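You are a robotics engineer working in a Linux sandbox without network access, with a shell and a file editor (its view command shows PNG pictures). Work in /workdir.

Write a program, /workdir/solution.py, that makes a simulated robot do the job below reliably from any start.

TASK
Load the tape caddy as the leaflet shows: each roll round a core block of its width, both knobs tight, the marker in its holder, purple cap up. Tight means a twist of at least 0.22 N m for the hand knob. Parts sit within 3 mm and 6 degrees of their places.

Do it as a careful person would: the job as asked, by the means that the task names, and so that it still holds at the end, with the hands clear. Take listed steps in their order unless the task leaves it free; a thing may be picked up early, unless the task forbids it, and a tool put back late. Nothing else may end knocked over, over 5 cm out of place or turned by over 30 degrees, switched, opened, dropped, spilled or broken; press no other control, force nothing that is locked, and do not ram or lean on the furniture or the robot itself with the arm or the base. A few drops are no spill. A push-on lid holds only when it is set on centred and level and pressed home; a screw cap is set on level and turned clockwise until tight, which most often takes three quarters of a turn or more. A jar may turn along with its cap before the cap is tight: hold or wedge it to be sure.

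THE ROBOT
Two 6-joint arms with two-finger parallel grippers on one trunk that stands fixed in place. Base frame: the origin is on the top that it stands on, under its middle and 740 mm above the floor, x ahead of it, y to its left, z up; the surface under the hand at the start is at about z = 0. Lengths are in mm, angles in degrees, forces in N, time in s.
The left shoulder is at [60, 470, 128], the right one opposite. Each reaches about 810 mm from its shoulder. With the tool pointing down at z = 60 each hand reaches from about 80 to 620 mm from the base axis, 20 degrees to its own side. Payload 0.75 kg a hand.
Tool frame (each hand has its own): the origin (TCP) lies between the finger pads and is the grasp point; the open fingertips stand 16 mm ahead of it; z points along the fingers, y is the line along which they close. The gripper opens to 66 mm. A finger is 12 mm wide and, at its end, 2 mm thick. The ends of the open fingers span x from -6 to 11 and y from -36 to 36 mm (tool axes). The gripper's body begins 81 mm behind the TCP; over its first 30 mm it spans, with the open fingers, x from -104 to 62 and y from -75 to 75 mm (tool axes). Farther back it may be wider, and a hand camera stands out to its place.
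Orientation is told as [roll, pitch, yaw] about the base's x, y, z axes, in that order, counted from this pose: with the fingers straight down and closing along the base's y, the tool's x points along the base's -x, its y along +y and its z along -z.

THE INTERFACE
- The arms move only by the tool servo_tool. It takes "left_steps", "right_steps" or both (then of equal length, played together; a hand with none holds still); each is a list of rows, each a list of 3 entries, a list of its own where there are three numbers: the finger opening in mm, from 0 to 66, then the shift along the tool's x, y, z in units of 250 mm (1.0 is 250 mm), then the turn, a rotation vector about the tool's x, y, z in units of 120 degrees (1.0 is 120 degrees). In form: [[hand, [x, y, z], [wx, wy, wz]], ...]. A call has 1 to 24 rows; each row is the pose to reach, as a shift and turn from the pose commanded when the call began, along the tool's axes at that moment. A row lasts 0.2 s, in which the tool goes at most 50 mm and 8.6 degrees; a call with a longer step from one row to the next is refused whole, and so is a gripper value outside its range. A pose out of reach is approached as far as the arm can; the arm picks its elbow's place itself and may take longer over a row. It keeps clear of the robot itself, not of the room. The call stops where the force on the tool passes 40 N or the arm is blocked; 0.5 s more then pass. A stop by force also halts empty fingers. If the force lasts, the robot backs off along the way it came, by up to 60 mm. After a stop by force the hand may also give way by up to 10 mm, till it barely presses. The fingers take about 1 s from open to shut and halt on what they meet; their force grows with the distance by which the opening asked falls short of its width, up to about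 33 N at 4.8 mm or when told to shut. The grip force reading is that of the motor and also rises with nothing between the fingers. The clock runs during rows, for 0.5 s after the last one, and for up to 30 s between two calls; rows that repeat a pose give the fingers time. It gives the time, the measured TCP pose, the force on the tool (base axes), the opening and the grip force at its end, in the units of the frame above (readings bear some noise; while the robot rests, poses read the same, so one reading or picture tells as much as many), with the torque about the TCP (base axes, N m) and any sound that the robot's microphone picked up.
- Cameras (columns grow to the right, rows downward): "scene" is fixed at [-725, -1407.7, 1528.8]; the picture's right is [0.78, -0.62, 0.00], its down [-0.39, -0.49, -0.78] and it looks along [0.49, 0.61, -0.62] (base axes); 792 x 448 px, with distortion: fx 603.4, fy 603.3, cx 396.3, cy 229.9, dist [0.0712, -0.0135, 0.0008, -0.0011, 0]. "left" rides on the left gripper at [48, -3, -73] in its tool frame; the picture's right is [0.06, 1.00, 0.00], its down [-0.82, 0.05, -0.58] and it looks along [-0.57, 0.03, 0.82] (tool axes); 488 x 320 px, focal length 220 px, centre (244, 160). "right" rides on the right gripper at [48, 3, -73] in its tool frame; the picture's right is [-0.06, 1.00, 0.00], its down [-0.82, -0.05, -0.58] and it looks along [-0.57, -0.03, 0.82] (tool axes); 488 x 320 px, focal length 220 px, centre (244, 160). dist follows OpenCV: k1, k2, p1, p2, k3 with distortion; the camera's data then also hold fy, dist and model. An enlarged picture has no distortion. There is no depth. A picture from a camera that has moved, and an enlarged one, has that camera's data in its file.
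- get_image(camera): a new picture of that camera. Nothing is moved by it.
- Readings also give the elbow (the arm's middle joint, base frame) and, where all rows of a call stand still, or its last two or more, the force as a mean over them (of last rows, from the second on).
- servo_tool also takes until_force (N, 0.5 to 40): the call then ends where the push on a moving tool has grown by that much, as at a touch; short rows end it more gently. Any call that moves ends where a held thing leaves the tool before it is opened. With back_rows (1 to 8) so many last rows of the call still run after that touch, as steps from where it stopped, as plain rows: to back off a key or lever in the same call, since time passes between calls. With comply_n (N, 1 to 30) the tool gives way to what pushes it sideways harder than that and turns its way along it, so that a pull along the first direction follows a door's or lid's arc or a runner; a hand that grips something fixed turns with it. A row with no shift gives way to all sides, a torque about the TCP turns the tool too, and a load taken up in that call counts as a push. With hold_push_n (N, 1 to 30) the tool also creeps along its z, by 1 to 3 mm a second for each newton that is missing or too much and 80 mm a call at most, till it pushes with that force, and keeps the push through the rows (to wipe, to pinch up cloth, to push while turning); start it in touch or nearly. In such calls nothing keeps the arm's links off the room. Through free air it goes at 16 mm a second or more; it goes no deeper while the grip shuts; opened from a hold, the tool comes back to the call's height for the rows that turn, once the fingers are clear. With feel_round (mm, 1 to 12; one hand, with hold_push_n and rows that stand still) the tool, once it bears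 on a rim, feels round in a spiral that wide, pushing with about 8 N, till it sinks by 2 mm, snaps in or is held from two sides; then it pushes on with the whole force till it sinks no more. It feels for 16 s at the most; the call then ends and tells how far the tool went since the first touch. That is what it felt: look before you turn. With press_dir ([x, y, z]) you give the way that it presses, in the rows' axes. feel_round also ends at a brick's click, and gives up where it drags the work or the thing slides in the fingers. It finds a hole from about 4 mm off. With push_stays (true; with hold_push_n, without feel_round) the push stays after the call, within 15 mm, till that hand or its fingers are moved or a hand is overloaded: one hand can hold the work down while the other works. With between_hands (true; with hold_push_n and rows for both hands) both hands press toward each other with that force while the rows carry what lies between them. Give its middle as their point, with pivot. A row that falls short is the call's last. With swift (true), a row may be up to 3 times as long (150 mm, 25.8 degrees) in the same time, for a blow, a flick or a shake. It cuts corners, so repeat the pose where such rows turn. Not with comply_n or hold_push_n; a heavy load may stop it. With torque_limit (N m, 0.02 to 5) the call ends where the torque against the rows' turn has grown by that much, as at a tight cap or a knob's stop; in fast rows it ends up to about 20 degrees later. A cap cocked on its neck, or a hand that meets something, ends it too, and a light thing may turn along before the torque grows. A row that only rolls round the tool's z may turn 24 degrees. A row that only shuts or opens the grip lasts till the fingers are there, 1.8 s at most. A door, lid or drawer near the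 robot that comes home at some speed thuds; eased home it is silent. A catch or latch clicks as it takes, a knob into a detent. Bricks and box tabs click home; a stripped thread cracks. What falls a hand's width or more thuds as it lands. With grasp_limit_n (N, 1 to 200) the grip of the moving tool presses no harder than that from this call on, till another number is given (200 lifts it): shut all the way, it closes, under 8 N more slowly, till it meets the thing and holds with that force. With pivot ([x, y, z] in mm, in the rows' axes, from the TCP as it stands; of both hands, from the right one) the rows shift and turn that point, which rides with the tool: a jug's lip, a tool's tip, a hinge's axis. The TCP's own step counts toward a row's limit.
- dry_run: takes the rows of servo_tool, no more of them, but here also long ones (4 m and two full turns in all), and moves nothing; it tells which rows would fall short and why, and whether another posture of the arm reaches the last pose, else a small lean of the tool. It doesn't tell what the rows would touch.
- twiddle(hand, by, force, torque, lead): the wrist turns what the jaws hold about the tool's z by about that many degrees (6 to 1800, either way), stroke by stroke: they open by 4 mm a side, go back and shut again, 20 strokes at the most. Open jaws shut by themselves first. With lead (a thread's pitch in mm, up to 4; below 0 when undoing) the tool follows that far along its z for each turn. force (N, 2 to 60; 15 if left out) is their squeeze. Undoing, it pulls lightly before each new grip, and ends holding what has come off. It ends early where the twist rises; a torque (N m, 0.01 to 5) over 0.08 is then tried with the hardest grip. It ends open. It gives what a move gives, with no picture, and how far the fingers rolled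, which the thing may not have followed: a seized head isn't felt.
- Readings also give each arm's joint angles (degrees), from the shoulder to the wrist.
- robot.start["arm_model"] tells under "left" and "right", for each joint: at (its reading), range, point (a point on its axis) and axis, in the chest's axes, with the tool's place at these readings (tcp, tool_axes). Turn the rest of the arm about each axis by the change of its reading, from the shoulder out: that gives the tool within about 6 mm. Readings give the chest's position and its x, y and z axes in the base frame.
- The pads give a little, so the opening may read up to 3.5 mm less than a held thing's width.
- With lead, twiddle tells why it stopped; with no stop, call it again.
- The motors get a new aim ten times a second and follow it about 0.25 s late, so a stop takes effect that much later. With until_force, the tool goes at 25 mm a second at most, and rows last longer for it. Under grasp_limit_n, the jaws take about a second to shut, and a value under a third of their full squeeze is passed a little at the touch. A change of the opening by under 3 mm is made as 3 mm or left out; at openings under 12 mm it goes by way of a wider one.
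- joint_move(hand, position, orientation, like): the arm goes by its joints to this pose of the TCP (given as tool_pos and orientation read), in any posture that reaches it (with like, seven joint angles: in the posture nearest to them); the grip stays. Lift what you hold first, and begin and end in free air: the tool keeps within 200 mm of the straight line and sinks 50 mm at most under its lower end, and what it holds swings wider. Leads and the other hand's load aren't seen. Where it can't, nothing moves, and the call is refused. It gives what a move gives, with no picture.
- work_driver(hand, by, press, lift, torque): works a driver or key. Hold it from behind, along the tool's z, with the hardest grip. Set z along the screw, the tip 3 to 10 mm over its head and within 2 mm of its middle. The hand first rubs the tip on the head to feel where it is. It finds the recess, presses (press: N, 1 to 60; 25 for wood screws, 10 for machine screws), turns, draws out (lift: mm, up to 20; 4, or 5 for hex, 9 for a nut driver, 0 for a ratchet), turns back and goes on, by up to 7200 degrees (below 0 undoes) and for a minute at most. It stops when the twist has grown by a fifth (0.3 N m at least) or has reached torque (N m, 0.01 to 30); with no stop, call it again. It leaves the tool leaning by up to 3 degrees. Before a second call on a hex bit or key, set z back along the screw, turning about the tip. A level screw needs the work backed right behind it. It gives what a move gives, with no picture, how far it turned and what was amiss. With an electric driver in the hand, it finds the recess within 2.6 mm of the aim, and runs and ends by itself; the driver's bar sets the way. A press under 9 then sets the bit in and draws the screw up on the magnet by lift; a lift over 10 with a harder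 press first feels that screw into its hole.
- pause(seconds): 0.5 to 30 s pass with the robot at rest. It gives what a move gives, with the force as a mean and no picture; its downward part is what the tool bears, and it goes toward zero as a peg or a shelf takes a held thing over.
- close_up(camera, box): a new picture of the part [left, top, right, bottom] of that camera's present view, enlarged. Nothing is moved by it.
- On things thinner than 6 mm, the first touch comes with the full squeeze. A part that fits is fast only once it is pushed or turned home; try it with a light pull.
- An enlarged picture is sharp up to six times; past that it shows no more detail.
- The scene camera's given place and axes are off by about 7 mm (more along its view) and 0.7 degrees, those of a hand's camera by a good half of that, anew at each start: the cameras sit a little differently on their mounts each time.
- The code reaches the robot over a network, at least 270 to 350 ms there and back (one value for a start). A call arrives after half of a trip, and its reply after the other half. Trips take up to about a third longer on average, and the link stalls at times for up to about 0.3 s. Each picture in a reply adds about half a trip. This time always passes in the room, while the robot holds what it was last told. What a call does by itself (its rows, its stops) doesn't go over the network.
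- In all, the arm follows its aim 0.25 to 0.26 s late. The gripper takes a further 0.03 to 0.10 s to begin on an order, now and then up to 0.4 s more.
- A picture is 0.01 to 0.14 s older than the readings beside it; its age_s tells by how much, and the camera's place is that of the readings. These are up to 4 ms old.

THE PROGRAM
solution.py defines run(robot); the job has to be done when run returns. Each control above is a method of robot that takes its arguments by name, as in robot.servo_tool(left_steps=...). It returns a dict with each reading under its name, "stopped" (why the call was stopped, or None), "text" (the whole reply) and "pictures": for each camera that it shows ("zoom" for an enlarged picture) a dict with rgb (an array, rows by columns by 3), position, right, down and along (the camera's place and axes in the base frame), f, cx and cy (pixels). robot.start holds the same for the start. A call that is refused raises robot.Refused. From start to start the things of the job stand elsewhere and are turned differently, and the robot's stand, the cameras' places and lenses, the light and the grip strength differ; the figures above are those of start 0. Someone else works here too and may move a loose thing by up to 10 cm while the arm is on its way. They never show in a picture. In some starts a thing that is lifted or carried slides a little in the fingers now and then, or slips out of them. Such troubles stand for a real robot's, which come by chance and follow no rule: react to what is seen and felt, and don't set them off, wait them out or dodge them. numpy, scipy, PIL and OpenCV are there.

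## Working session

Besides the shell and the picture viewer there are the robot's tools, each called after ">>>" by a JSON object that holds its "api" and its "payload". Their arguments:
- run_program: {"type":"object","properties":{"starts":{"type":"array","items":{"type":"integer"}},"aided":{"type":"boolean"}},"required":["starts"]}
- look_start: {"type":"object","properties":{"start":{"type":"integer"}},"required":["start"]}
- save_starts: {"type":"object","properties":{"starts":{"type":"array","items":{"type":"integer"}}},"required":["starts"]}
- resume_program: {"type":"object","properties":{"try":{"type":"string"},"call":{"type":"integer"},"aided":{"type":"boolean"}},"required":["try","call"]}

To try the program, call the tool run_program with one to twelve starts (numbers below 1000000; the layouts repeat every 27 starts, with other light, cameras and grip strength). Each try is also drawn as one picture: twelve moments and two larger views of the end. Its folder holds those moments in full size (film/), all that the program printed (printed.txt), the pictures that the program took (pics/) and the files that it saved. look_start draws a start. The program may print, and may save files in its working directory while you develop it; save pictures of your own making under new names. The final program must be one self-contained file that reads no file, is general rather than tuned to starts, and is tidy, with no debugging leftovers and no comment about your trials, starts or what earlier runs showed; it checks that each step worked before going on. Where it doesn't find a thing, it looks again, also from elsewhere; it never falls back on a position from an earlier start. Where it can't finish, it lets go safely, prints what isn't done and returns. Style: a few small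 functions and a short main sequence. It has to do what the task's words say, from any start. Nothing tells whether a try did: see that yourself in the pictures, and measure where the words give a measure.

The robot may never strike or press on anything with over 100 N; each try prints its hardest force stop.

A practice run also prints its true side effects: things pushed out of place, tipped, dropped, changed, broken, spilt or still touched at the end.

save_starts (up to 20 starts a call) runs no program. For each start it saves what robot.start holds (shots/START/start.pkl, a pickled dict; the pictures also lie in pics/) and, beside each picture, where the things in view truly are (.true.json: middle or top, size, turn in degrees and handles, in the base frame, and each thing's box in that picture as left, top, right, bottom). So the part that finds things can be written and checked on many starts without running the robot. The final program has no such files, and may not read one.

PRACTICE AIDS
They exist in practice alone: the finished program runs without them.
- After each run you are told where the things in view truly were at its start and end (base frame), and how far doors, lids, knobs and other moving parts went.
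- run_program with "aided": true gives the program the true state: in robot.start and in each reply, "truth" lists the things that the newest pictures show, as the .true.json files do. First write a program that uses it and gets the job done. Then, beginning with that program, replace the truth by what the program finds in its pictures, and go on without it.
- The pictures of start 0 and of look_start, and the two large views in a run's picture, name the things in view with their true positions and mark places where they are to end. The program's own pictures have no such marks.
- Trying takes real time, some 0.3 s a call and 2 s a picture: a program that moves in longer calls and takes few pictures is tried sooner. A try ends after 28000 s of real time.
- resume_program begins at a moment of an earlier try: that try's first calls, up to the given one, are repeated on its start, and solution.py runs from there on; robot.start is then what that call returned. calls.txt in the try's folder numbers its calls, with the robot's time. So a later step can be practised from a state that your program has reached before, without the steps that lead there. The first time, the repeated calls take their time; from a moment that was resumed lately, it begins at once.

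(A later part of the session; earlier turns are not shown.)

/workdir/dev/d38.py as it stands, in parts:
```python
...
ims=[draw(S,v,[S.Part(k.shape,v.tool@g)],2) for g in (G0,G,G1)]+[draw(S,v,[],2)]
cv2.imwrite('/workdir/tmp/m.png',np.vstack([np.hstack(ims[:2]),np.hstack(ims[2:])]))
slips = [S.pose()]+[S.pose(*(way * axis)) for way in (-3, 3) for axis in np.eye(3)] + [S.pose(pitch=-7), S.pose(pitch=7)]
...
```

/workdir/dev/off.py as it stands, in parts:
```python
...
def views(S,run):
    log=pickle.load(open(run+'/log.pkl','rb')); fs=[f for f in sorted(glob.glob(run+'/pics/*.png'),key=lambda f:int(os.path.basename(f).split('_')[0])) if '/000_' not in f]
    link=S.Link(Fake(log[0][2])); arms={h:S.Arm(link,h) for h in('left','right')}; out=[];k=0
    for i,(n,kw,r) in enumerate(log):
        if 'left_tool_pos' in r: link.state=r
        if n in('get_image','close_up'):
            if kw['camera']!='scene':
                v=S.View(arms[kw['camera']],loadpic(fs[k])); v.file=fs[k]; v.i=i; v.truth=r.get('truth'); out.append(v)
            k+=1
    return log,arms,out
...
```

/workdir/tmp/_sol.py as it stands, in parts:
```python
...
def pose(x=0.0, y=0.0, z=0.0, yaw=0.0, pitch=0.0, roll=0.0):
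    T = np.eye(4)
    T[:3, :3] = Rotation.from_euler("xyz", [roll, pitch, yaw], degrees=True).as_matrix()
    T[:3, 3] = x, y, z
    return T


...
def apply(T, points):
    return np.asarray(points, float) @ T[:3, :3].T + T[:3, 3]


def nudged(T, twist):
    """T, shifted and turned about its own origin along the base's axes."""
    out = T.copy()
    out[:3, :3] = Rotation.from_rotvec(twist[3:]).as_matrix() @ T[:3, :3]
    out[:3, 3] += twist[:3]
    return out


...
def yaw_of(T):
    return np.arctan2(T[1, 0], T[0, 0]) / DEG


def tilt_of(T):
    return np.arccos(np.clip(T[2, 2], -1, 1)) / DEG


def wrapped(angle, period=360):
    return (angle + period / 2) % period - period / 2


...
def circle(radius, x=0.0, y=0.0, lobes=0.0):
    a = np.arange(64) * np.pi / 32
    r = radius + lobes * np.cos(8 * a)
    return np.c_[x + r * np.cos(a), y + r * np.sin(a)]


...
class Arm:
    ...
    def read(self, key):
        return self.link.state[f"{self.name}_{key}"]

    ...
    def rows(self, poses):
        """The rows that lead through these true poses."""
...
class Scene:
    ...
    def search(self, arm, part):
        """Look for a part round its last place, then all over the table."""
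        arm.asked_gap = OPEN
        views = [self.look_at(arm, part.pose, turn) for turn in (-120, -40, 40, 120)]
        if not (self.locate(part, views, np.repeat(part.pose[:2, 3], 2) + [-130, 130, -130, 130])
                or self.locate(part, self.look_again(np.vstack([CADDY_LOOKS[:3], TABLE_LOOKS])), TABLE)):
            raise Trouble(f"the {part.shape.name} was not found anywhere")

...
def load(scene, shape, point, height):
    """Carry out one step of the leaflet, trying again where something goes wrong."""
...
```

>>> {"api": "run_program", "payload": {"starts": [54,55,56,58,61,63], "aided": true}}

```text
start 54: the program ran to its end; ended at 2379 s after 1206 calls; force stops 0; side effects: none; picture: runs/037_start54/film.png
truly, at the start (base frame, mm): caddy base middle [378.0, 0.0, 72.0], turned -90.0 degrees; thick core block middle [382.0, -480.0, 25.0], turned 97.0 degrees; blue court tape middle [263.0, 240.0, 31.0], turned -90.0 degrees; thin core block middle [446.0, -235.0, 19.0], turned -90.0 degrees; green court tape middle [320.0, 360.0, 19.0], turned -90.0 degrees; thick core block middle [310.0, -235.0, 31.0], turned -90.0 degrees; red court tape middle [453.0, 360.0, 31.0], turned -90.0 degrees; thick core block middle [514.0, -235.0, 31.0], turned -90.0 degrees; orange court tape middle [493.0, 240.0, 31.0], turned -90.0 degrees; thin core block middle [378.0, -235.0, 19.0], turned -90.0 degrees; yellow court tape middle [378.0, 240.0, 19.0], turned -90.0 degrees; carrying yoke middle [366.0, -318.0, 13.0], turned -4.0 degrees; chalk marker middle [508.0, -380.0, 65.0], turned -90.0 degrees; hand knob middle [155.0, -257.0, 11.0], turned 79.0 degrees; hand knob middle [152.0, -330.0, 11.0], turned 163.0 degrees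; parts tray middle [378.0, -300.0, 13.0], turned -90.0 degrees
truly, at the end (base frame, mm): caddy base middle [378.0, 0.0, 72.0], turned -90.0 degrees; thick core block middle [396.0, 74.0, 93.0], turned -68.0 degrees; blue court tape middle [396.0, 74.0, 43.0], turned -148.0 degrees; green court tape middle [397.0, -74.0, 31.0], turned -136.0 degrees; red court tape middle [397.0, 74.0, 93.0], turned -132.0 degrees; thick core block middle [396.0, -75.0, 68.0], turned 90.0 degrees; orange court tape middle [397.0, -74.0, 68.0], turned -132.0 degrees; thin core block middle [396.0, -74.0, 106.0], turned -89.0 degrees; yellow court tape middle [397.0, -74.0, 106.0], turned -102.0 degrees; carrying yoke middle [396.0, 0.0, 128.0], turned 90.0 degrees; chalk marker middle [320.0, 0.0, 77.0], turned -20.0 degrees; hand knob middle [396.0, -75.0, 145.0], turned -38.0 degrees; hand knob middle [396.0, 75.0, 145.0], turned 40.0 degrees; parts tray middle [378.0, -300.0, 13.0], turned -90.0 degrees; parts tray middle [378.0, 300.0, 8.0], turned -90.0 degrees
Trying again: the right arm was stopped: the held thing left the tool
Trying again: the right arm was stopped: the held thing left the tool
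Trying again: the right arm was stopped: the held thing left the tool
Trying again: the left arm was stopped: the held thing left the tool
Trying again: the left arm was stopped: the held thing left the tool
Trying again: the left arm was stopped: the held thing left the tool
Trying again: the right arm was stopped: the held thing left the tool
Trying again: the right arm was stopped: the held thing left the tool
Trying again: the hand knob was not found anywhere
Trying again: no hold was found on the hand knob
Trying again: the right arm was stopped: the held thing left the tool
The caddy is loaded.

start 55: the program ran to its end; ended at 1888 s after 962 calls; force stops 0; side effects: none; picture: runs/037_start55/film.png
truly, at the start (base frame, mm): caddy base middle [387.0, -10.0, 72.0], turned -93.0 degrees; thick core block middle [131.0, -243.0, 25.0], turned 163.0 degrees; blue court tape middle [263.0, 240.0, 31.0], turned -90.0 degrees; thin core block middle [446.0, -235.0, 19.0], turned -90.0 degrees; green court tape middle [320.0, 360.0, 19.0], turned -90.0 degrees; thick core block middle [310.0, -235.0, 31.0], turned -90.0 degrees; red court tape middle [453.0, 360.0, 31.0], turned -90.0 degrees; thick core block middle [514.0, -235.0, 31.0], turned -90.0 degrees; orange court tape middle [493.0, 240.0, 31.0], turned -90.0 degrees; thin core block middle [378.0, -235.0, 19.0], turned -90.0 degrees; yellow court tape middle [378.0, 240.0, 19.0], turned -90.0 degrees; carrying yoke middle [348.0, -318.0, 13.0], turned 0.0 degrees; chalk marker middle [508.0, -380.0, 65.0], turned -90.0 degrees; hand knob middle [361.0, -381.0, 17.0], turned -173.0 degrees; hand knob middle [392.0, -476.0, 11.0], turned 19.0 degrees; parts tray middle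 [378.0, -300.0, 13.0], turned -90.0 degrees
truly, at the end (base frame, mm): caddy base middle [382.0, -8.0, 72.0], turned -91.0 degrees; blue court tape middle [402.0, 65.0, 43.0], turned -161.0 degrees; green court tape middle [398.0, -84.0, 31.0], turned -131.0 degrees; thick core block middle [401.0, 66.0, 93.0], turned -92.0 degrees; red court tape middle [401.0, 65.0, 93.0], turned -162.0 degrees; thick core block middle [398.0, -84.0, 68.0], turned -92.0 degrees; orange court tape middle [397.0, -84.0, 68.0], turned -135.0 degrees; thin core block middle [398.0, -84.0, 106.0], turned -91.0 degrees; yellow court tape middle [399.0, -84.0, 106.0], turned -118.0 degrees; carrying yoke middle [400.0, -8.0, 128.0], turned 89.0 degrees; chalk marker middle [323.0, -7.0, 77.0], turned -37.0 degrees; hand knob middle [401.0, 66.0, 145.0], turned 91.0 degrees; hand knob middle [398.0, -84.0, 145.0], turned -128.0 degrees; parts tray middle [378.0, 300.0, 8.0], turned -90.0 degrees; parts tray middle [378.0, -300.0, 13.0], turned -90.0 degrees
Trying again: the right arm was stopped: the held thing left the tool
Trying again: the left arm was stopped: stopped in row 4 (left hand): the held thing left the tool; the commanded pose is now the measured one
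Trying again: the right arm was stopped: the held thing left the tool
Trying again: the right arm was stopped: the held thing left the tool
Trying again: the right arm was stopped: the held thing left the tool
Trying again: the right arm was stopped: the held thing left the tool
Trying again: the right arm was stopped: the held thing left the tool
Trying again: the right arm was stopped: the held thing left the tool
Trying again: the right arm was stopped: the held thing left the tool
The caddy is loaded.

start 56: the program ran to its end; ended at 1813 s after 1070 calls; force stops 0; side effects: none; picture: runs/037_start56/film.png
truly, at the start (base frame, mm): caddy base middle [390.0, -11.0, 72.0], turned -90.0 degrees; thick core block middle [141.0, -246.0, 25.0], turned 66.0 degrees; blue court tape middle [256.0, 245.0, 31.0], turned -93.0 degrees; thin core block middle [446.0, -235.0, 19.0], turned -90.0 degrees; green court tape middle [319.0, 361.0, 19.0], turned -93.0 degrees; thick core block middle [310.0, -235.0, 31.0], turned -90.0 degrees; red court tape middle [452.0, 354.0, 31.0], turned -93.0 degrees; thick core block middle [514.0, -235.0, 31.0], turned -90.0 degrees; orange court tape middle [486.0, 232.0, 31.0], turned -93.0 degrees; thin core block middle [378.0, -235.0, 19.0], turned -90.0 degrees; yellow court tape middle [371.0, 239.0, 19.0], turned -93.0 degrees; carrying yoke middle [311.0, -327.0, 13.0], turned 177.0 degrees; chalk marker middle [508.0, -380.0, 65.0], turned -90.0 degrees; hand knob middle [213.0, -446.0, 11.0], turned -47.0 degrees; hand knob middle [155.0, -375.0, 11.0], turned -100.0 degrees; parts tray middle [378.0, -300.0, 13.0], turned -90.0 degrees
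truly, at the end (base frame, mm): caddy base middle [388.0, -10.0, 72.0], turned -89.0 degrees; thick core block middle [405.0, 65.0, 43.0], turned 91.0 degrees; blue court tape middle [406.0, 65.0, 43.0], turned -166.0 degrees; green court tape middle [408.0, -84.0, 31.0], turned -137.0 degrees; thick core block middle [405.0, 65.0, 93.0], turned -89.0 degrees; red court tape middle [405.0, 65.0, 93.0], turned -152.0 degrees; orange court tape middle [408.0, -84.0, 68.0], turned -137.0 degrees; carrying yoke middle [406.0, -10.0, 128.0], turned 91.0 degrees; chalk marker middle [508.0, -380.0, 65.0], turned -90.0 degrees; hand knob middle [213.0, -446.0, 11.0], turned -47.0 degrees; hand knob middle [405.0, 65.0, 145.0], turned 95.0 degrees; parts tray middle [378.0, -300.0, 13.0], turned -90.0 degrees; parts tray middle [374.0, 298.0, 8.0], turned -93.0 degrees
Trying again: the left arm was stopped: the held thing left the tool
Trying again: the right arm was stopped: the held thing left the tool
Trying again: the left arm was stopped: the held thing left the tool
Trying again: the right arm was stopped: the held thing left the tool
Trying again: no hold was found on the yoke
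Trying again: the right arm was stopped: the held thing left the tool
Trying again: no hold was found on the hand knob
Trying again: no hold was found on the hand knob
Trying again: no hold was found on the hand knob
Trying again: no hold was found on the hand knob
Trying again: no hold was found on the hand knob
Trying again: no hold was found on the hand knob
Trying again: no hold was found on the hand knob
Trying again: no hold was found on the hand knob
Trying again: no hold was found on the hand knob
Not finished: the hand knob could not be put in its place. Not in place: hand knob, marker.

start 58: the program ran to its end; ended at 1914 s after 982 calls; force stops 0; side effects: none; picture: runs/037_start58/film.png
truly, at the start (base frame, mm): caddy base middle [385.0, 11.0, 72.0], turned -93.0 degrees; blue court tape middle [263.0, 240.0, 31.0], turned -90.0 degrees; thin core block middle [446.0, -235.0, 19.0], turned -90.0 degrees; green court tape middle [320.0, 360.0, 19.0], turned -90.0 degrees; thick core block middle [310.0, -235.0, 31.0], turned -90.0 degrees; red court tape middle [453.0, 360.0, 31.0], turned -90.0 degrees; thick core block middle [514.0, -235.0, 31.0], turned -90.0 degrees; orange court tape middle [493.0, 240.0, 31.0], turned -90.0 degrees; thin core block middle [378.0, -235.0, 19.0], turned -90.0 degrees; yellow court tape middle [378.0, 240.0, 19.0], turned -90.0 degrees; carrying yoke middle [348.0, -318.0, 13.0], turned 0.0 degrees; chalk marker middle [508.0, -380.0, 65.0], turned -90.0 degrees; hand knob middle [258.0, -380.0, 17.0], turned -90.0 degrees; hand knob middle [195.0, -462.0, 11.0], turned -17.0 degrees; parts tray middle [378.0, -300.0, 13.0], turned -90.0 degrees; parts tray middle [378.0, 300.0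, 8.0], turned -90.0 degrees
truly, at the end (base frame, mm): caddy base middle [380.0, 9.0, 72.0], turned -95.0 degrees; blue court tape middle [406.0, 81.0, 43.0], turned -152.0 degrees; green court tape middle [392.0, -67.0, 31.0], turned -135.0 degrees; thick core block middle [404.0, 82.0, 93.0], turned -95.0 degrees; red court tape middle [405.0, 81.0, 93.0], turned -168.0 degrees; thick core block middle [392.0, -68.0, 68.0], turned -94.0 degrees; orange court tape middle [393.0, -68.0, 68.0], turned -135.0 degrees; thin core block middle [392.0, -67.0, 106.0], turned -93.0 degrees; yellow court tape middle [393.0, -67.0, 106.0], turned -125.0 degrees; carrying yoke middle [399.0, 8.0, 128.0], turned 86.0 degrees; chalk marker middle [323.0, 13.0, 77.0], turned -43.0 degrees; hand knob middle [392.0, -68.0, 145.0], turned 6.0 degrees; hand knob middle [404.0, 82.0, 145.0], turned -91.0 degrees; parts tray middle [378.0, -300.0, 13.0], turned -90.0 degrees; parts tray middle [378.0, 300.0, 8.0], turned -90.0 degrees
Trying again: the right arm was stopped: stopped in row 4 (right hand): the held thing left the tool; the commanded pose is now the measured one
Trying again: the left arm was stopped: the held thing left the tool
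Trying again: the left arm was stopped: the held thing left the tool
Trying again: the right arm was stopped: the held thing left the tool
Trying again: the right arm was stopped: the held thing left the tool
Trying again: the hand knob has slid in the fingers
Trying again: the right arm was stopped: the held thing left the tool
Trying again: the right arm was stopped: the held thing left the tool
The caddy is loaded.

start 61: the program ran to its end; ended at 2462 s after 1246 calls; force stops 0; side effects: none; picture: runs/037_start61/film.png
truly, at the start (base frame, mm): caddy base middle [388.0, -14.0, 72.0], turned -90.0 degrees; thick core block middle [137.0, -310.0, 25.0], turned 6.0 degrees; blue court tape middle [247.0, 242.0, 31.0], turned -92.0 degrees; thin core block middle [446.0, -235.0, 19.0], turned -90.0 degrees; green court tape middle [308.0, 360.0, 19.0], turned -92.0 degrees; thick core block middle [310.0, -235.0, 31.0], turned -90.0 degrees; red court tape middle [441.0, 355.0, 31.0], turned -92.0 degrees; thick core block middle [514.0, -235.0, 31.0], turned -90.0 degrees; orange court tape middle [477.0, 234.0, 31.0], turned -92.0 degrees; thin core block middle [378.0, -235.0, 19.0], turned -90.0 degrees; yellow court tape middle [362.0, 238.0, 19.0], turned -92.0 degrees; carrying yoke middle [333.0, -353.0, 13.0], turned 168.0 degrees; chalk marker middle [508.0, -380.0, 65.0], turned -90.0 degrees; hand knob middle [330.0, -458.0, 11.0], turned -83.0 degrees; hand knob middle [267.0, -465.0, 11.0], turned 165.0 degrees; parts tray middle [378.0, -300.0, 13.0], turned -90.0 degrees
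truly, at the end (base frame, mm): caddy base middle [386.0, -13.0, 72.0], turned -89.0 degrees; blue court tape middle [403.0, 62.0, 43.0], turned -160.0 degrees; green court tape middle [406.0, -86.0, 31.0], turned -129.0 degrees; thick core block middle [403.0, 62.0, 93.0], turned -90.0 degrees; red court tape middle [403.0, 62.0, 93.0], turned 52.0 degrees; orange court tape middle [406.0, -86.0, 68.0], turned -133.0 degrees; thin core block middle [406.0, -87.0, 106.0], turned 91.0 degrees; yellow court tape middle [405.0, -87.0, 106.0], turned -114.0 degrees; carrying yoke middle [403.0, -12.0, 128.0], turned -89.0 degrees; chalk marker middle [508.0, -382.0, 65.0], turned -89.0 degrees; hand knob middle [442.0, -93.0, 129.0], turned 125.0 degrees; hand knob middle [403.0, 63.0, 145.0], turned 86.0 degrees; parts tray middle [364.0, 298.0, 8.0], turned -92.0 degrees; parts tray middle [377.0, -304.0, 13.0], turned -89.0 degrees
Trying again: the thick core block did not go down
Trying again: the thick core block did not go down
Trying again: the right arm was stopped: the held thing left the tool
Trying again: the right arm was stopped: the held thing left the tool
Trying again: the left arm was stopped: the held thing left the tool
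Trying again: the left arm was stopped: the held thing left the tool
Trying again: the right arm was stopped: the held thing left the tool
Trying again: no hold was found on the thin core block
Trying again: no hold was found on the thin core block
Trying again: no hold was found on the thin core block
Trying again: the right arm fell short
Trying again: the left arm was stopped: the held thing left the tool
Trying again: the right arm was stopped: the held thing left the tool
Trying again: the left arm was stopped: the held thing left the tool
Trying again: the right arm was stopped: the held thing left the tool
Trying again: the hand knob was not found anywhere
Trying again: the hand knob was not found anywhere
Trying again: the hand knob was not found anywhere
Trying again: the hand knob was not found anywhere
Trying again: the hand knob was not found anywhere
Trying again: no hold was found on the hand knob
Trying again: no hold was found on the hand knob
Trying again: no hold was found on the hand knob
Not finished: the hand knob could not be put in its place. Not in place: hand knob, marker.

start 63: the program ran to its end; ended at 1194 s after 630 calls; force stops 0; side effects: none; picture: runs/037_start63/film.png
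truly, at the start (base frame, mm): caddy base middle [396.0, -12.0, 72.0], turned -85.0 degrees; thick core block middle [239.0, -250.0, 31.0], turned 127.0 degrees; blue court tape middle [246.0, 240.0, 31.0], turned -89.0 degrees; thin core block middle [446.0, -235.0, 19.0], turned -90.0 degrees; green court tape middle [301.0, 361.0, 19.0], turned -89.0 degrees; thick core block middle [310.0, -235.0, 31.0], turned -90.0 degrees; red court tape middle [434.0, 362.0, 31.0], turned -89.0 degrees; thick core block middle [514.0, -235.0, 31.0], turned -90.0 degrees; orange court tape middle [476.0, 243.0, 31.0], turned -89.0 degrees; thin core block middle [378.0, -235.0, 19.0], turned -90.0 degrees; yellow court tape middle [361.0, 241.0, 19.0], turned -89.0 degrees; carrying yoke middle [348.0, -318.0, 13.0], turned 0.0 degrees; chalk marker middle [508.0, -380.0, 65.0], turned -90.0 degrees; hand knob middle [258.0, -380.0, 17.0], turned -90.0 degrees; hand knob middle [293.0, -456.0, 11.0], turned 22.0 degrees; parts tray middle [378.0, -300.0, 13.0], turned -90.0 degrees
truly, at the end (base frame, mm): caddy base middle [397.0, -12.0, 72.0], turned -85.0 degrees; thick core block middle [408.0, 64.0, 43.0], turned 111.0 degrees; blue court tape middle [408.0, 64.0, 43.0], turned 146.0 degrees; thin core block middle [421.0, -84.0, 31.0], turned -87.0 degrees; green court tape middle [421.0, -84.0, 31.0], turned -125.0 degrees; thick core block middle [407.0, 64.0, 93.0], turned -85.0 degrees; red court tape middle [407.0, 65.0, 93.0], turned -157.0 degrees; thick core block middle [422.0, -84.0, 68.0], turned -85.0 degrees; orange court tape middle [423.0, -84.0, 68.0], turned -132.0 degrees; thin core block middle [522.0, -16.0, 13.0], turned 28.0 degrees; yellow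 court tape middle [361.0, 241.0, 19.0], turned -89.0 degrees; carrying yoke middle [348.0, -318.0, 13.0], turned 0.0 degrees; chalk marker middle [508.0, -380.0, 65.0], turned -90.0 degrees; hand knob middle [258.0, -380.0, 17.0], turned -90.0 degrees; hand knob middle [293.0, -456.0, 11.0], turned 22.0 degrees; parts tray middle [360.0, 302.0, 8.0], turned -89.0 degrees
Trying again: the left arm was stopped: the held thing left the tool
Trying again: the left arm was stopped: the held thing left the tool
Trying again: the right arm was stopped: the held thing left the tool
Trying again: the left arm was stopped: the held thing left the tool
Trying again: the left arm was stopped: the held thing left the tool
Trying again: the right arm was stopped: the held thing left the tool
Trying again: no hold was found on the thin core block
Trying again: no hold was found on the thin core block
Trying again: no hold was found on the thin core block
Trying again: no hold was found on the thin core block
Trying again: no hold was found on the thin core block
Trying again: no hold was found on the thin core block
Trying again: the right arm fell short
Trying again: no hold was found on the thin core block
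Not finished: the thin core block could not be put in its place. Not in place: thin core block, yellow tape, yoke, hand knob, hand knob, marker.
```

```bash
cd /workdir && cat > dev/d45.py <<'EOF'
# natural slip-outs and slides: time since the grasp, place
import glob,re,sys
for f in sorted(glob.glob('/workdir/runs/*/out.txt')):
    L=open(f).read().split('\n'); t0=None; n=0
    for i,l in enumerate(L):
        m=re.match(r'\[(\d+) (\d+)\] (.*)',l)
        if not m: continue
        t=int(m.group(2)); s=m.group(3)
        if s.startswith('pick'): pk=re.sub(' +',' ',s)[:60]
        if s.startswith('gap'): t0=t; n+=1
        if s.startswith('stopped') and 'left the tool' in s and not any('DROPPED' in x for x in L[i:i+3]) or 'TROUBLE' in s and ('slid' in s or 'does not lie' in s or 'missed' in s):
            print(f.split('/')[3],'grasp',n,'dt',t-t0 if t0 else None,pk,'|',re.sub(' +',' ',s.split('measured one')[-1])[:70] if 'stopped' in s else s)
EOF
python3 dev/d45.py; for r in 56 61 63 54; do echo == $r; grep DROPPED runs/037_start$r/out.txt | sed -E 's/ +/ /g' | cut -c1-170; done
```

```text
022_start4 grasp 9 dt 4 pick right thick core block [ 514.21 -236.15 51.22] 90.12 |  [ 508.47 -237.8 199.89] [1.0, 0.1, 1.2]
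023_start5 grasp 25 dt 2 pick right yoke [157.06 -55.43 19.23] 9.67 15.00 0 | TROUBLE the yoke does not lie in the hand as it should
023_start5 grasp 25 dt 4 pick right yoke [157.06 -55.43 19.23] 9.67 15.00 0 |  [158.75 -61.44 54.32] [-1.1, -0.1, 0.5]
029_start4 grasp 9 dt 2 pick right thick core block [ 514.06 -236.23 51.19] 90.17 20 | TROUBLE the thick core block does not lie in the hand as it should
029_start4 grasp 14 dt 5 pick right thin core block [ 378.22 -236.98 30.84] 90.06 19. |  [ 375.79 -237.1 137.37] [-0.1, 0.5, -0.5]
030_start27 grasp 3 dt 3 pick right thin core block [ 441.46 -236.99 30.54] 89.68 20. |  [ 440.58 -234.99 64.51] [0.4, 0.1, 0.1]
030_start29 grasp 7 dt 7 pick right thick core block [ 303.8 -235.16 50.96] 89.56 0.0 |  [205.11 7.12 74.53] [-1.1, -3.4, -0.7]
037_start55 grasp 4 dt 5 pick left thick core block [ 189.86 -101.31 45.24] -90.69 20 |  [259.9 -42.62 138.01] [-1.3, 1.0, -0.7]
037_start58 grasp 1 dt 7 pick right thick core block [ 250.78 -244.72 51.28] 88.70 0. |  [206.07 4.31 74.03] [-1.1, -3.9, -0.8]
037_start58 grasp 21 dt 20 pick left hand knob [204.48 0.85 22.82] -89.68 0.00 0 | TROUBLE the hand knob has slid in the fingers
== 56
[179 327] DROPPED green tape left [316.63 356.73 44.2 ] [([318.0, 360.0, 19.0], 0)]
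[293 522] DROPPED thick core block right [ 509.03 -237.47 41.64] [([511.0, -231.0, 31.0], 0)]
[457 821] DROPPED yellow tape left [255.96 67.22 64.48] [([294.0, 122.0, 24.0], 13)]
[511 919] DROPPED yoke right [ 355.1 -107.19 174.2 ] [([278.0, -226.0, 20.0], 4)]
[665 1278] DROPPED hand knob right [202.51 -36.48 60.8 ] [([203.0, -79.0, 11.0], 0)]
== 61
[240 427] DROPPED thick core block right [ 308.96 -235.2 41.06] [([303.0, -235.0, 31.0], 0)]
[313 562] DROPPED thick core block right [369.64 -88.2 170.78] [([312.0, -192.0, 29.0], 90)]
[433 791] DROPPED red tape left [404.3 64.78 162.45] [([407.0, 84.0, 117.0], 37)]
[490 886] DROPPED orange tape left [469.54 235.43 142.82] [([473.0, 230.0, 31.0], 0)]
[567 1023] DROPPED thin core block right [370.62 -88.6 182.24] [([364.0, -91.0, 106.0], 0)]
[690 1278] DROPPED yellow tape left [208.71 -3.99 43.3 ] [([230.0, 5.0, 13.0], 0)]
[741 1366] DROPPED yoke right [ 332.3 -355.02 25.08] [([332.0, -356.0, 13.0], 0)]
[810 1503] DROPPED hand knob left [205.74 -0.44 29.99] [([206.0, 6.0, 11.0], 0)]
[940 1780] DROPPED hand knob right [406.23 -86.87 152.86] [([442.0, -93.0, 129.0], 180), ([403.0, 63.0, 145.0], 0)]
== 63
[95 168] DROPPED thick core block left [205.09 -1.08 12.97] [([205.0, 2.0, 25.0], 0)]
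[155 269] DROPPED blue tape left [408.85 62.88 154.45] [([410.0, 50.0, 75.0], 27)]
[356 623] DROPPED thick core block right [ 462.24 -175.74 154.94] [([516.0, -218.0, 31.0], 0)]
[416 734] DROPPED red tape left [470.95 144.53 153.08] [([518.0, 78.0, 25.0], 180)]
[483 851] DROPPED orange tape left [205.45 1.9 149.47] [([187.0, -2.0, 25.0], 0)]
[544 951] DROPPED thin core block right [425.83 -90.79 177.11] [([421.0, -84.0, 31.0], 0), ([522.0, -16.0, 13.0], 0)]
== 54
[78 149] DROPPED thick core block right [206.5 1.16 70.68] [([242.0, 7.0, 17.0], 90)]
[192 374] DROPPED thin core block right [ 388.9 -137.58 166.04] [([380.0, -125.0, 31.0], 0), ([378.0, -235.0, 19.0], 0)]
[377 719] DROPPED thick core block right [356.55 -75.46 172.56] [([209.0, -88.0, 17.0], 90)]
[517 1005] DROPPED red tape left [448.89 360.86 14.73] [([453.0, 359.0, 31.0], 0)]
[549 1061] DROPPED orange tape left [488.61 240.58 136.44] [([486.0, 232.0, 31.0], 0)]
[656 1256] DROPPED yellow tape left [374.15 239.02 144.1 ] [([372.0, 235.0, 19.0], 0)]
[753 1428] DROPPED hand knob right [ 146.33 -327.74 27.95] [([155.0, -257.0, 11.0], 0), ([155.0, -326.0, 11.0], 0)]
[898 1736] DROPPED hand knob right [393.74 -77.65 154.51] [([438.0, -85.0, 129.0], 180)]
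[1168 2302] DROPPED marker right [ 464.94 -311.26 144.21] [([485.0, -333.0, 65.0], 0)]
```

```bash
cd /workdir && f() { sed -n "/$2/,\$p" runs/$1/out.txt | grep -v -E "cand|feel|gap|redness|SNAP tro" | sed -E 's/ +/ /g' | cut -c1-130; }; f 037_start56 "DROPPED hand knob" | head -48; echo; f 037_start63 "DROPPED thin" | head -14;  echo; grep -B3 "did not go down" runs/037_start61/out.txt | sed -E 's/ +/ /g' | cut -c1-150
```

```text
[665 1278] DROPPED hand knob right [202.51 -36.48 60.8 ] [([203.0, -79.0, 11.0], 0)]
[665 1278] TROUBLE the right arm was stopped: the held thing left the tool
[676 1299] found hand knob [197.61 -80.73 10.33] 0.00 0.90
[676 1299] SNAP locate 5 4
[679 1307] pick left hand knob [197.61 -80.73 22.83] -97.60 0.00 0
[681 1312] confirm hand knob 0.84 [-0.22 -0.69 -0.14 -0. -0. 0.15]
[683 1314] confirm hand knob 0.90 [-0.23 -0.09 -0.21 0.01 -0. -0.01]
[688 1322] regard hand knob 0.91 [-0.32 0.03 0.46 0.13 -1.39 -0.05] 30.70
[691 1330] regard hand knob 0.86 [ 0.22 -0.12 0.06 -0.07 0.64 -0.08] 30.70
[691 1330] caddy_in 0.89 [-0.29 -0.48 -0.71 0.24 0.35 -0.18]
[691 1330] caddy_in 0.90 [-0.05 -0.13 -0.59 0.18 0.34 -0.02]
[692 1333] SNAP before settle
[694 1338] settle [ 0.1 -0.62 0.24 0.07 0.06 -0.08]
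[695 1338] regard hand knob 0.88 [ 0.42 -0.15 -0.05 0.69 0.03 0.46] 30.70
[695 1338] off [-0.11 -0.19 0.19]
[695 1338] SNAP settled
[696 1340] press 140.94 [5.1, -6.0, 0.4]
[697 1341] press 140.94 [8.6, -9.6, 6.6]
[698 1343] press 141.14 [6.8, -8.1, 9.0]
[698 1343] press 141.14 [6.8, -8.1, 9.0]
[698 1343] press 141.14 [6.8, -8.1, 9.0]
[701 1351] thread 0.97 1.08 [-0.58 -0.69 -2.23 0.31 0.6 -2.4 1.29 -0.81 -2.83]
[702 1353] pull -0.00 [-5.4, 6.2, -9.9]
[708 1364] knob 0.88 [403.12 60.15 139.85] [-1.53 -1.54 15.55]
[710 1369] settle [-0.17 0.81 1.42 -0.2 -0.03 -0.16]
[711 1371] SNAP regripped
[717 1385] knob 0.92 [403.02 60.36 139.18] [-0.64 -0.18 24.65]
[718 1388] SNAP regripped
[724 1402] knob 0.89 [402.34 60.22 138.35] [-1.87 -0.26 24.27]
[725 1404] SNAP regripped
[731 1419] knob 0.89 [401.84 60.61 137.97] [-0.59 0.42 27.25]
[732 1421] SNAP regripped
[738 1436] knob 0.90 [401.24 60.84 136.84] [-0.78 0.4 26.7 ]
[739 1438] SNAP regripped
[745 1453] knob 0.85 [401.69 60.86 136.18] [-0.38 0.02 27.42]
[746 1455] SNAP regripped
[752 1469] knob 0.89 [401.45 60.9 135.6 ] [ 0.39 -0.84 27.52]
[753 1472] SNAP regripped
[759 1487] knob 0.79 [401.26 60.9 134.92] [-0.9 -0.27 28.42]
[761 1492] settle [ 0.17 0.29 -0.57 -0.01 -0.05 -0.19]
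[762 1494] SNAP regripped
[768 1508] knob 0.89 [400.95 61.12 133.85] [-1.75 -1.88 26.3 ]
[769 1510] SNAP regripped
[770 1513] stopped left stopped in row 10 (left hand): the torque grew by the amount asked; the commanded pose is now the measured
[771 1515] stopped left stopped in row 5 (left hand): the torque grew by the amount asked; the commanded pose is now the measured 
[771 1515] tight 133.85 [[213.0, -446.0, 11.0], [405.0, 65.0, 145.0]]
[773 1518] SNAP step 12
[797 1521] TROUBLE no hold was found on the hand knob

[544 951] DROPPED thin core block right [425.83 -90.79 177.11] [([421.0, -84.0, 31.0], 0), ([522.0, -16.0, 13.0], 0)]
[544 951] TROUBLE the right arm was stopped: the held thing left the tool
[559 979] found thin core block [521.29 -17.6 12.02] 0.01 0.96
[559 979] SNAP locate 4 4
[559 979] TROUBLE no hold was found on the thin core block
[572 1014] found thin core block [520.7 -17.31 12.12] 0.00 0.95
[572 1014] SNAP locate 4 4
[572 1014] TROUBLE no hold was found on the thin core block
[583 1046] found thin core block [520.6 -17.42 12.11] 0.00 0.95
[583 1046] SNAP locate 4 4
[583 1046] TROUBLE no hold was found on the thin core block
[594 1078] found thin core block [520.83 -17.26 11.95] 0.01 0.96
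[594 1078] SNAP locate 4 4
[594 1078] TROUBLE no hold was found on the thin core block

[101 189] feel [ 0.6 -1.1 -87.49 1.07 1.27 -0.27] [-2.8, 3.4, -4.7]
[102 191] stopped left stopped in row 8 (left hand): the force on the tool changed by as much as was asked; the commanded pose now li [401.4 58.65 144
[102 191] feel [ 0.52 -0.53 -82.82 1.54 1.26 0.27] [-3.9, 3.6, -3.7]
[103 191] TROUBLE the thick core block did not go down
--
[115 213] feel [ 0.12 -0.6 -100.49 1.65 1.11 -0.92] [-2.1, 1.7, -0.5]
[116 215] stopped left stopped in row 6 (left hand): the force on the tool changed by as much as was asked; the commanded pose now li [400.73 56.71 16
[116 215] feel [ 0.62 -1.57 -101.56 1.54 0.75 -0.95] [-7.0, 6.8, -3.0]
[117 215] TROUBLE the thick core block did not go down
```

```bash
cd /workdir && sed -n "/SNAP step 12/,\$p" runs/037_start56/out.txt | grep -v -E "cand|feel|gap|redness" | sed -E 's/ +/ /g' | cut -c1-130 | head -8; python3 - <<'EOF'
import pickle
log=pickle.load(open('/workdir/runs/037_start56/log.pkl','rb'))
for i in list(range(774,798)):
    n,k,r=log[i]
    print(i,n,len(list(k.values())[0]) if n in('dry_run','servo_tool') else '', r['text'][:260].replace('\n',' ') if n=='dry_run' and i<779 else r['text'][:60].replace('\n',' ') if n=='dry_run' else (r.get('right_tool_pos'),r.get('right_orientation')))
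EOF
cd dev; python3 d42.py 037_start56 773 $(python3 -c "
import pickle
s=pickle.load(open('/workdir/runs/037_start56/snaps.pkl','rb'))[773]
print([i for i,(n,T) in enumerate(s['parts']) if 'knob' in n and i not in s['loaded']][0])") | head -30 | cut -c1-150
```

```text
[773 1518] SNAP step 12
[797 1521] TROUBLE no hold was found on the hand knob
[797 1521] SNAP trouble
[807 1551] found hand knob [ 204.29 -447.34 10.05] 0.00 0.92
[807 1551] SNAP locate 9 4
[831 1551] TROUBLE no hold was found on the hand knob
[831 1551] SNAP trouble
[842 1587] found hand knob [ 204.28 -447.25 9.91] 0.00 0.93
774 servo_tool 9 ([290.5, -343.4, 258.1], [-0.5, -2.2, 43.7])
775 dry_run 3 right hand would fall short: row 3 (row 3: the arm would meet the robot's body; short by 41.0 mm and 3.0 degrees; no clear posture reaches the last pose from here; it does with the tool turned by [-10.0, 28.0, 0.0] degrees about the base axes)
776 dry_run 8 right hand would fall short: row 7, 8 (row 7: the arm would meet the robot's body; short by 8.0 mm and 5.0 degrees; no clear posture reaches the last pose from here; it does with the tool turned by [-10.0, 28.0, 0.0] degrees about the base axes)
777 dry_run 4 right hand would fall short: row 4 (row 4: the arm would meet the robot's body; short by 42.0 mm and 10.0 degrees; no clear posture reaches the last pose from here; it does with the tool turned by [-10.0, 28.0, 0.0] degrees about the base axes)
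778 dry_run 3 right hand would fall short: row 3 (row 3: the arm would meet the robot's body; short by 41.0 mm and 3.0 degrees; no clear posture reaches the last pose from here; it does with the tool turned by [-10.0, 28.0, 0.0] degrees about the base axes)
779 dry_run 3 right hand would fall short: row 3 (row 3: the arm would mee
780 dry_run 3 right hand would fall short: row 3 (row 3: the arm would mee
781 dry_run 3 right hand would fall short: row 3 (row 3: the arm would mee
782 dry_run 3 right hand would fall short: row 3 (row 3: the arm would mee
783 dry_run 3 right hand would fall short: row 3 (row 3: the arm would mee
784 dry_run 8 right hand would fall short: row 7, 8 (row 7: the arm would 
785 dry_run 8 right hand would fall short: row 7, 8 (row 7: the arm would 
786 dry_run 8 right hand would fall short: row 7, 8 (row 7: the arm would 
787 dry_run 4 right hand would fall short: row 4 (row 4: the arm would mee
788 dry_run 4 right hand would fall short: row 4 (row 4: the arm would mee
789 dry_run 3 right hand would fall short: row 3 (row 3: the arm would mee
790 dry_run 4 right hand would fall short: row 4 (row 4: the arm would mee
791 dry_run 9 right hand would fall short: row 8, 9 (row 8: the arm would 
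792 dry_run 4 right hand would fall short: row 4 (row 4: the arm would mee
793 dry_run 3 right hand would fall short: row 3 (row 3: the arm would mee
794 dry_run 4 right hand would fall short: row 4 (row 4: the arm would mee
795 dry_run 9 right hand would fall short: row 8, 9 (row 8: the arm would 
796 dry_run 4 right hand would fall short: row 4 (row 4: the arm would mee
797 dry_run 4 right hand would fall short: row 4 (row 4: the arm would mee
step 12 hand knob
[[   1.      0.03    0.    205.33]
 [  -0.03    1.     -0.   -447.45]
 [  -0.      0.      1.     -0.31]
 [   0.      0.      0.      1.  ]]
0 right [ 207.6  -442.46   20.83] [-0.25 -0.55 -0.79] 237 
0 right [ 207.19 -443.35   21.49] [-0.21 -0.46 -0.87] 103 
0 right [ 206.75 -444.31   22.01] [-0.16 -0.35 -0.92] 12 
0 right [ 206.29 -445.33   22.38] [-0.11 -0.24 -0.97] -74 
0 right [ 205.81 -446.38   22.61] [-0.05 -0.12 -0.99] -131 
0 right [ 205.33 -447.45   22.69] [-0.  0. -1.] -143 
0 right [ 204.84 -448.52   22.61] [ 0.05  0.12 -0.99] -132 
0 right [ 204.36 -449.57   22.38] [ 0.11  0.24 -0.97] -97 
0 right [ 203.9  -450.58   22.01] [ 0.16  0.35 -0.92] -41 
0 right [ 203.47 -451.54   21.49] [ 0.21  0.46 -0.87] 38 
0 right [ 203.06 -452.43   20.83] [ 0.25  0.55 -0.79] 140 
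0 right [ 202.7  -453.24   20.06] [ 0.29  0.64 -0.71] 264 
0 right [ 203.75 -443.23   21.49] [ 0.18 -0.47 -0.87] 253 
0 right [ 204.12 -444.22   22.01] [ 0.13 -0.36 -0.92] 161 
0 right [ 204.51 -445.27   22.38] [ 0.09 -0.24 -0.97] 85 
0 right [ 204.92 -446.35   22.61] [ 0.05 -0.12 -0.99] 34 
0 right [ 205.33 -447.45   22.69] [-0.  0. -1.] 10 
0 right [ 205.74 -448.55   22.61] [-0.05  0.12 -0.99] 12 
0 right [ 206.15 -449.63   22.38] [-0.09  0.24 -0.97] 41 
0 right [ 206.54 -450.67   22.01] [-0.13  0.36 -0.92] 96 
0 right [ 206.91 -451.66   21.49] [-0.18  0.47 -0.87] 178 
0 right [ 207.25 -452.58   20.83] [-0.21  0.57 -0.79] 278 
0 right [ 207.56 -453.41   20.06] [-0.25  0.66 -0.71] 398 
0 right [ 211.29 -445.21   20.06] [-0.66 -0.25 -0.71] 598 
0 right [ 202.7  -453.24   20.06] [ 0.29  0.64 -0.71] 394 
```

```bash
cd /workdir/dev && cat > d46.py <<'EOF'
# dry-run verdicts against the wrist's place
from off import *
import re
S=load(); rows=[]
for f in sorted(glob.glob('/workdir/runs/0[23]*/log.pkl')):
    log=pickle.load(open(f,'rb')); st=log[0][2]
    for n,k,r in log:
        if 'left_tool_pos' in r: st=r
        if n!='dry_run': continue
        hand=list(k)[0].split('_')[0]; row=k[hand+'_steps'][-1]; N=len(k[hand+'_steps'])
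        T=S.pose(*st[hand+'_tool_pos'],*st[hand+'_orientation'][::-1])@S.DOWN
        G=T@S.nudged(np.eye(4),np.r_[np.array(row[1])*250,np.array(row[2])*120*S.DEG])
        side=1 if hand=='left' else -1; w=S.apply(G,[0,0,-200])-[60,470*side,128]
        t=r['text']; m=re.search(r'row ([\d, ]+) \(row \d+: ([^;]*)',t)
        why='ok' if not m else ('last ' if str(N) in m.group(1).replace(',',' ').split() else 'mid ')+m.group(2)[:40]
        rows.append((why,np.hypot(*w[:2]),w[2],np.linalg.norm(w),np.hypot(*(G[:2,3]-[60,470*side])),G[2,3],S.tilt_of(G@S.DOWN),S.wrapped(S.yaw_of(G@S.DOWN)-np.arctan2(w[1],w[0])/S.DEG),G[0,3],G[1,3]*side,f.split('/')[3]))
import collections; print(collections.Counter(r[0] for r in rows))
pickle.dump(rows,open('/workdir/tmp/dry.pkl','wb'))
im=np.full((700,1300,3),255,np.uint8)
for why,h,z,d,ht,zt,tilt,tw,*_ in rows:
    c=(0,160,0) if why=='ok' else (0,0,255) if 'body' in why and 'last' in why else (255,0,0) if 'last' in why else (0,200,255)
    cv2.circle(im,(int(h),int(350-2*z)),2,c,-1); cv2.circle(im,(650+int(h),int(350-2*(ht-h))),2,c,-1); cv2.circle(im,(int(h),int(540+0.8*tw)),2,c,-1)
for x in range(0,1300,50): cv2.line(im,(x,0),(x,700),(220,220,220),1); cv2.putText(im,str(x%650),(x,12),0,0.35,(0,0,0))
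cv2.imwrite('/workdir/tmp/m.png',im)
EOF
python3 d46.py
```

```text
Counter({'ok': 1649, "last the arm would meet the robot's body": 256, 'last joint 6 at its end (1 is at the shoulder': 29, 'last the arm is stretched': 5, 'last joint 5 at its end (1 is at the shoulder': 4, 'mid joint 5 at its end (1 is at the shoulder': 3, 'mid joint 6 at its end (1 is at the shoulder': 2, 'last joint 4, 6 at its end (1 is at the shoul': 1})
```

View /workdir/tmp/m.png

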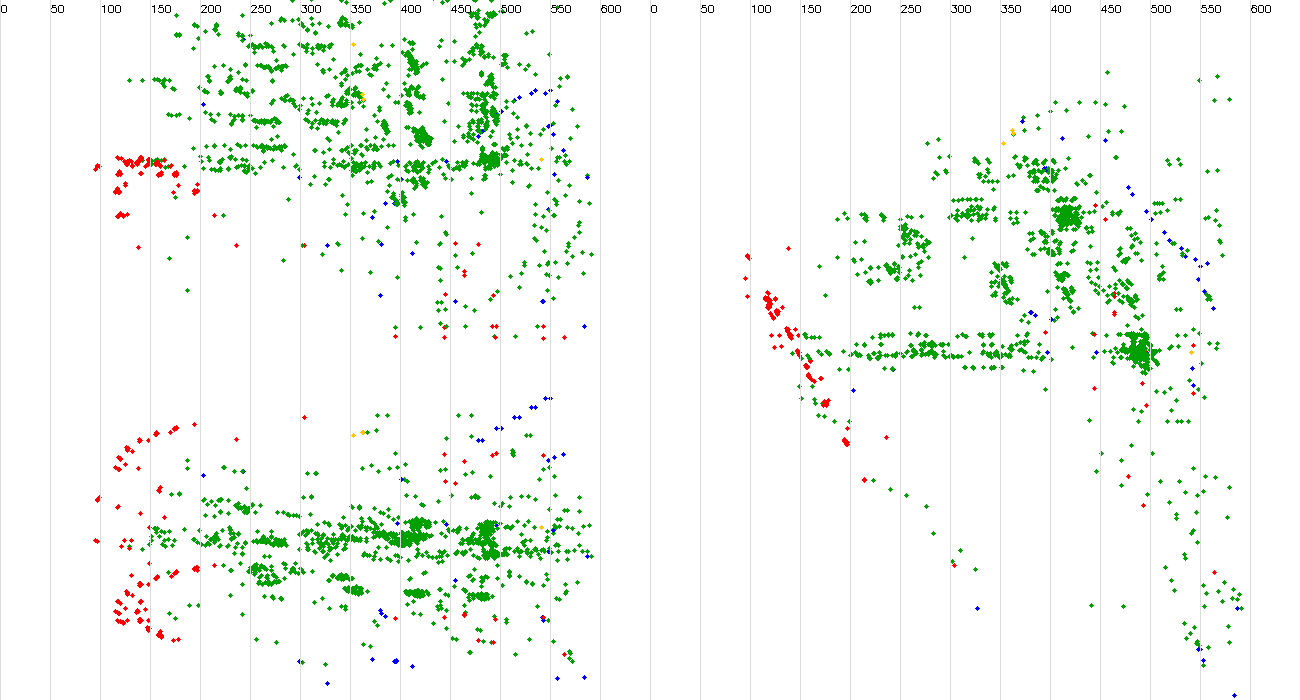

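```bash
cd /workdir && f() { sed -n "/$2/,\$p" runs/$1/out.txt | grep -v -E "cand|feel|gap|redness|SNAP tro|settle|caddy_in" | sed -E 's/ +/ /g' | cut -c1-130; }; f 037_start61 "DROPPED thin" | head -24; echo; f 037_start61 "DROPPED hand knob right" | head -30; echo;  f 037_start54 "DROPPED hand knob right .393" | head -16; grep -A12 "DROPPED hand knob right .406" runs/037_start61/out.txt | grep cand | head -5
```

```text
[567 1023] DROPPED thin core block right [370.62 -88.6 182.24] [([364.0, -91.0, 106.0], 0)]
[567 1023] TROUBLE the right arm was stopped: the held thing left the tool
[585 1056] found thin core block [361.94 -90.5 101.06] 0.00 0.49
[585 1056] SNAP locate 9 4
[587 1056] TROUBLE no hold was found on the thin core block
[598 1089] found thin core block [362.55 -90.49 101.76] 0.00 0.73
[598 1089] SNAP locate 9 4
[599 1089] TROUBLE no hold was found on the thin core block
[610 1121] found thin core block [362.59 -90.58 104.4 ] 0.35 0.81
[610 1121] SNAP locate 9 4
[611 1121] TROUBLE no hold was found on the thin core block
[623 1155] found thin core block [362.54 -90.54 104.43] 0.35 0.87
[623 1155] SNAP locate 9 4
[625 1155] pick right thin core block [361.8 -98.2 115.96] -94.80 37.63 0
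[628 1176] confirm thin core block 0.95 [-0.15 1.29 0.32 0. 0. 0.14]
[630 1178] confirm thin core block 0.96 [-0.09 -0.35 0.41 0. 0. -0.04]
[635 1186] regard thin core block 0.95 [ 1.75 1.05 -0.63 -0.08 -0.45 0.3 ] 32.90
[636 1186] set_down right [194.49 -41.96 23.48] 90.00 38.24 0.00
[637 1192] TROUBLE the right arm fell short
[639 1194] regard thin core block 0.95 [ 0.15 -0.13 0.78 0.41 0.34 0.71] 32.90
[640 1194] set_down right [194.77 -41.5 24.06] 90.00 37.91 0.00
[648 1206] pick right thin core block [194.77 -51.35 25.09] 88.89 20.00 0
[652 1212] confirm thin core block 0.94 [-0.44 0.67 -0.19 0. -0. 0.29]
[654 1215] confirm thin core block 0.93 [ 0.45 0.05 -0.22 0.01 -0. -0.1 ]

[940 1780] DROPPED hand knob right [406.23 -86.87 152.86] [([442.0, -93.0, 129.0], 180), ([403.0, 63.0, 145.0], 0)]
[940 1780] TROUBLE the right arm was stopped: the held thing left the tool
[953 1809] SNAP locate 13 4
[995 1884] SNAP locate 13 20
[995 1884] TROUBLE the hand knob was not found anywhere
[1007 1925] SNAP locate 13 4
[1049 2003] SNAP locate 13 20
[1049 2003] TROUBLE the hand knob was not found anywhere
[1061 2044] SNAP locate 13 4
[1103 2122] SNAP locate 13 20
[1103 2122] TROUBLE the hand knob was not found anywhere
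[1115 2163] SNAP locate 13 4
[1157 2241] SNAP locate 13 20
[1157 2241] TROUBLE the hand knob was not found anywhere
[1169 2282] SNAP locate 13 4
[1211 2360] SNAP locate 13 20
[1211 2360] TROUBLE the hand knob was not found anywhere
[1223 2401] found hand knob [440.66 -91.14 123.23] 36.81 0.48
[1223 2401] SNAP locate 13 4
[1223 2401] TROUBLE no hold was found on the hand knob
[1234 2427] found hand knob [440.92 -90.84 122.97] 38.72 0.53
[1234 2427] SNAP locate 13 4
[1234 2427] TROUBLE no hold was found on the hand knob
[1245 2454] found hand knob [440.9 -90.63 123.25] 39.67 0.50
[1245 2454] SNAP locate 13 4
[1245 2454] TROUBLE no hold was found on the hand knob
[1245 2454] GAVE UP the hand knob could not be put in its place
[1246 2461] max elbow y 500.00

[898 1736] DROPPED hand knob right [393.74 -77.65 154.51] [([438.0, -85.0, 129.0], 180)]
[898 1736] TROUBLE the right arm was stopped: the held thing left the tool
[909 1760] SNAP locate 10 4
[951 1838] SNAP locate 10 20
[951 1838] TROUBLE the hand knob was not found anywhere
[963 1879] found hand knob [434.2 -86.14 122.03] 2.51 0.65
[963 1879] SNAP locate 10 4
[963 1879] TROUBLE no hold was found on the hand knob
[975 1907] found hand knob [433.46 -86.16 127.44] 179.31 0.74
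[975 1907] SNAP locate 10 4
[977 1907] pick right hand knob [428.99 -86.37 131.75] -178.32 29.74 3
[980 1915] confirm hand knob 0.85 [ 0.1 -0.03 0.03 -0. -0. 1.18]
[982 1917] confirm hand knob 0.92 [-0.49 0.07 0.1 0. -0. -1.2 ]
[987 1925] regard hand knob 0.88 [-0.12 0.31 -1.47 -0.13 -0.64 0.14] 30.70
[988 1925] set_down right [195.21 -47.29 14.85] 90.00 30.85 180.00
[997 1942] pick right hand knob [188.02 -43.57 15.29] 135.01 45.00 1
[953 1809]    cand [ 528.23 -116.87   96.  ] 0.42043135
[953 1809]    cand [ 520.23 -120.87   96.  ] 0.4117185
[953 1809]    cand [ 516.23 -112.87  104.  ] 0.4084936
[953 1809]    cand [ 500.23 -120.87  112.  ] 0.40727454
[953 1809]    cand [ 508.23 -120.87  104.  ] 0.395674
```

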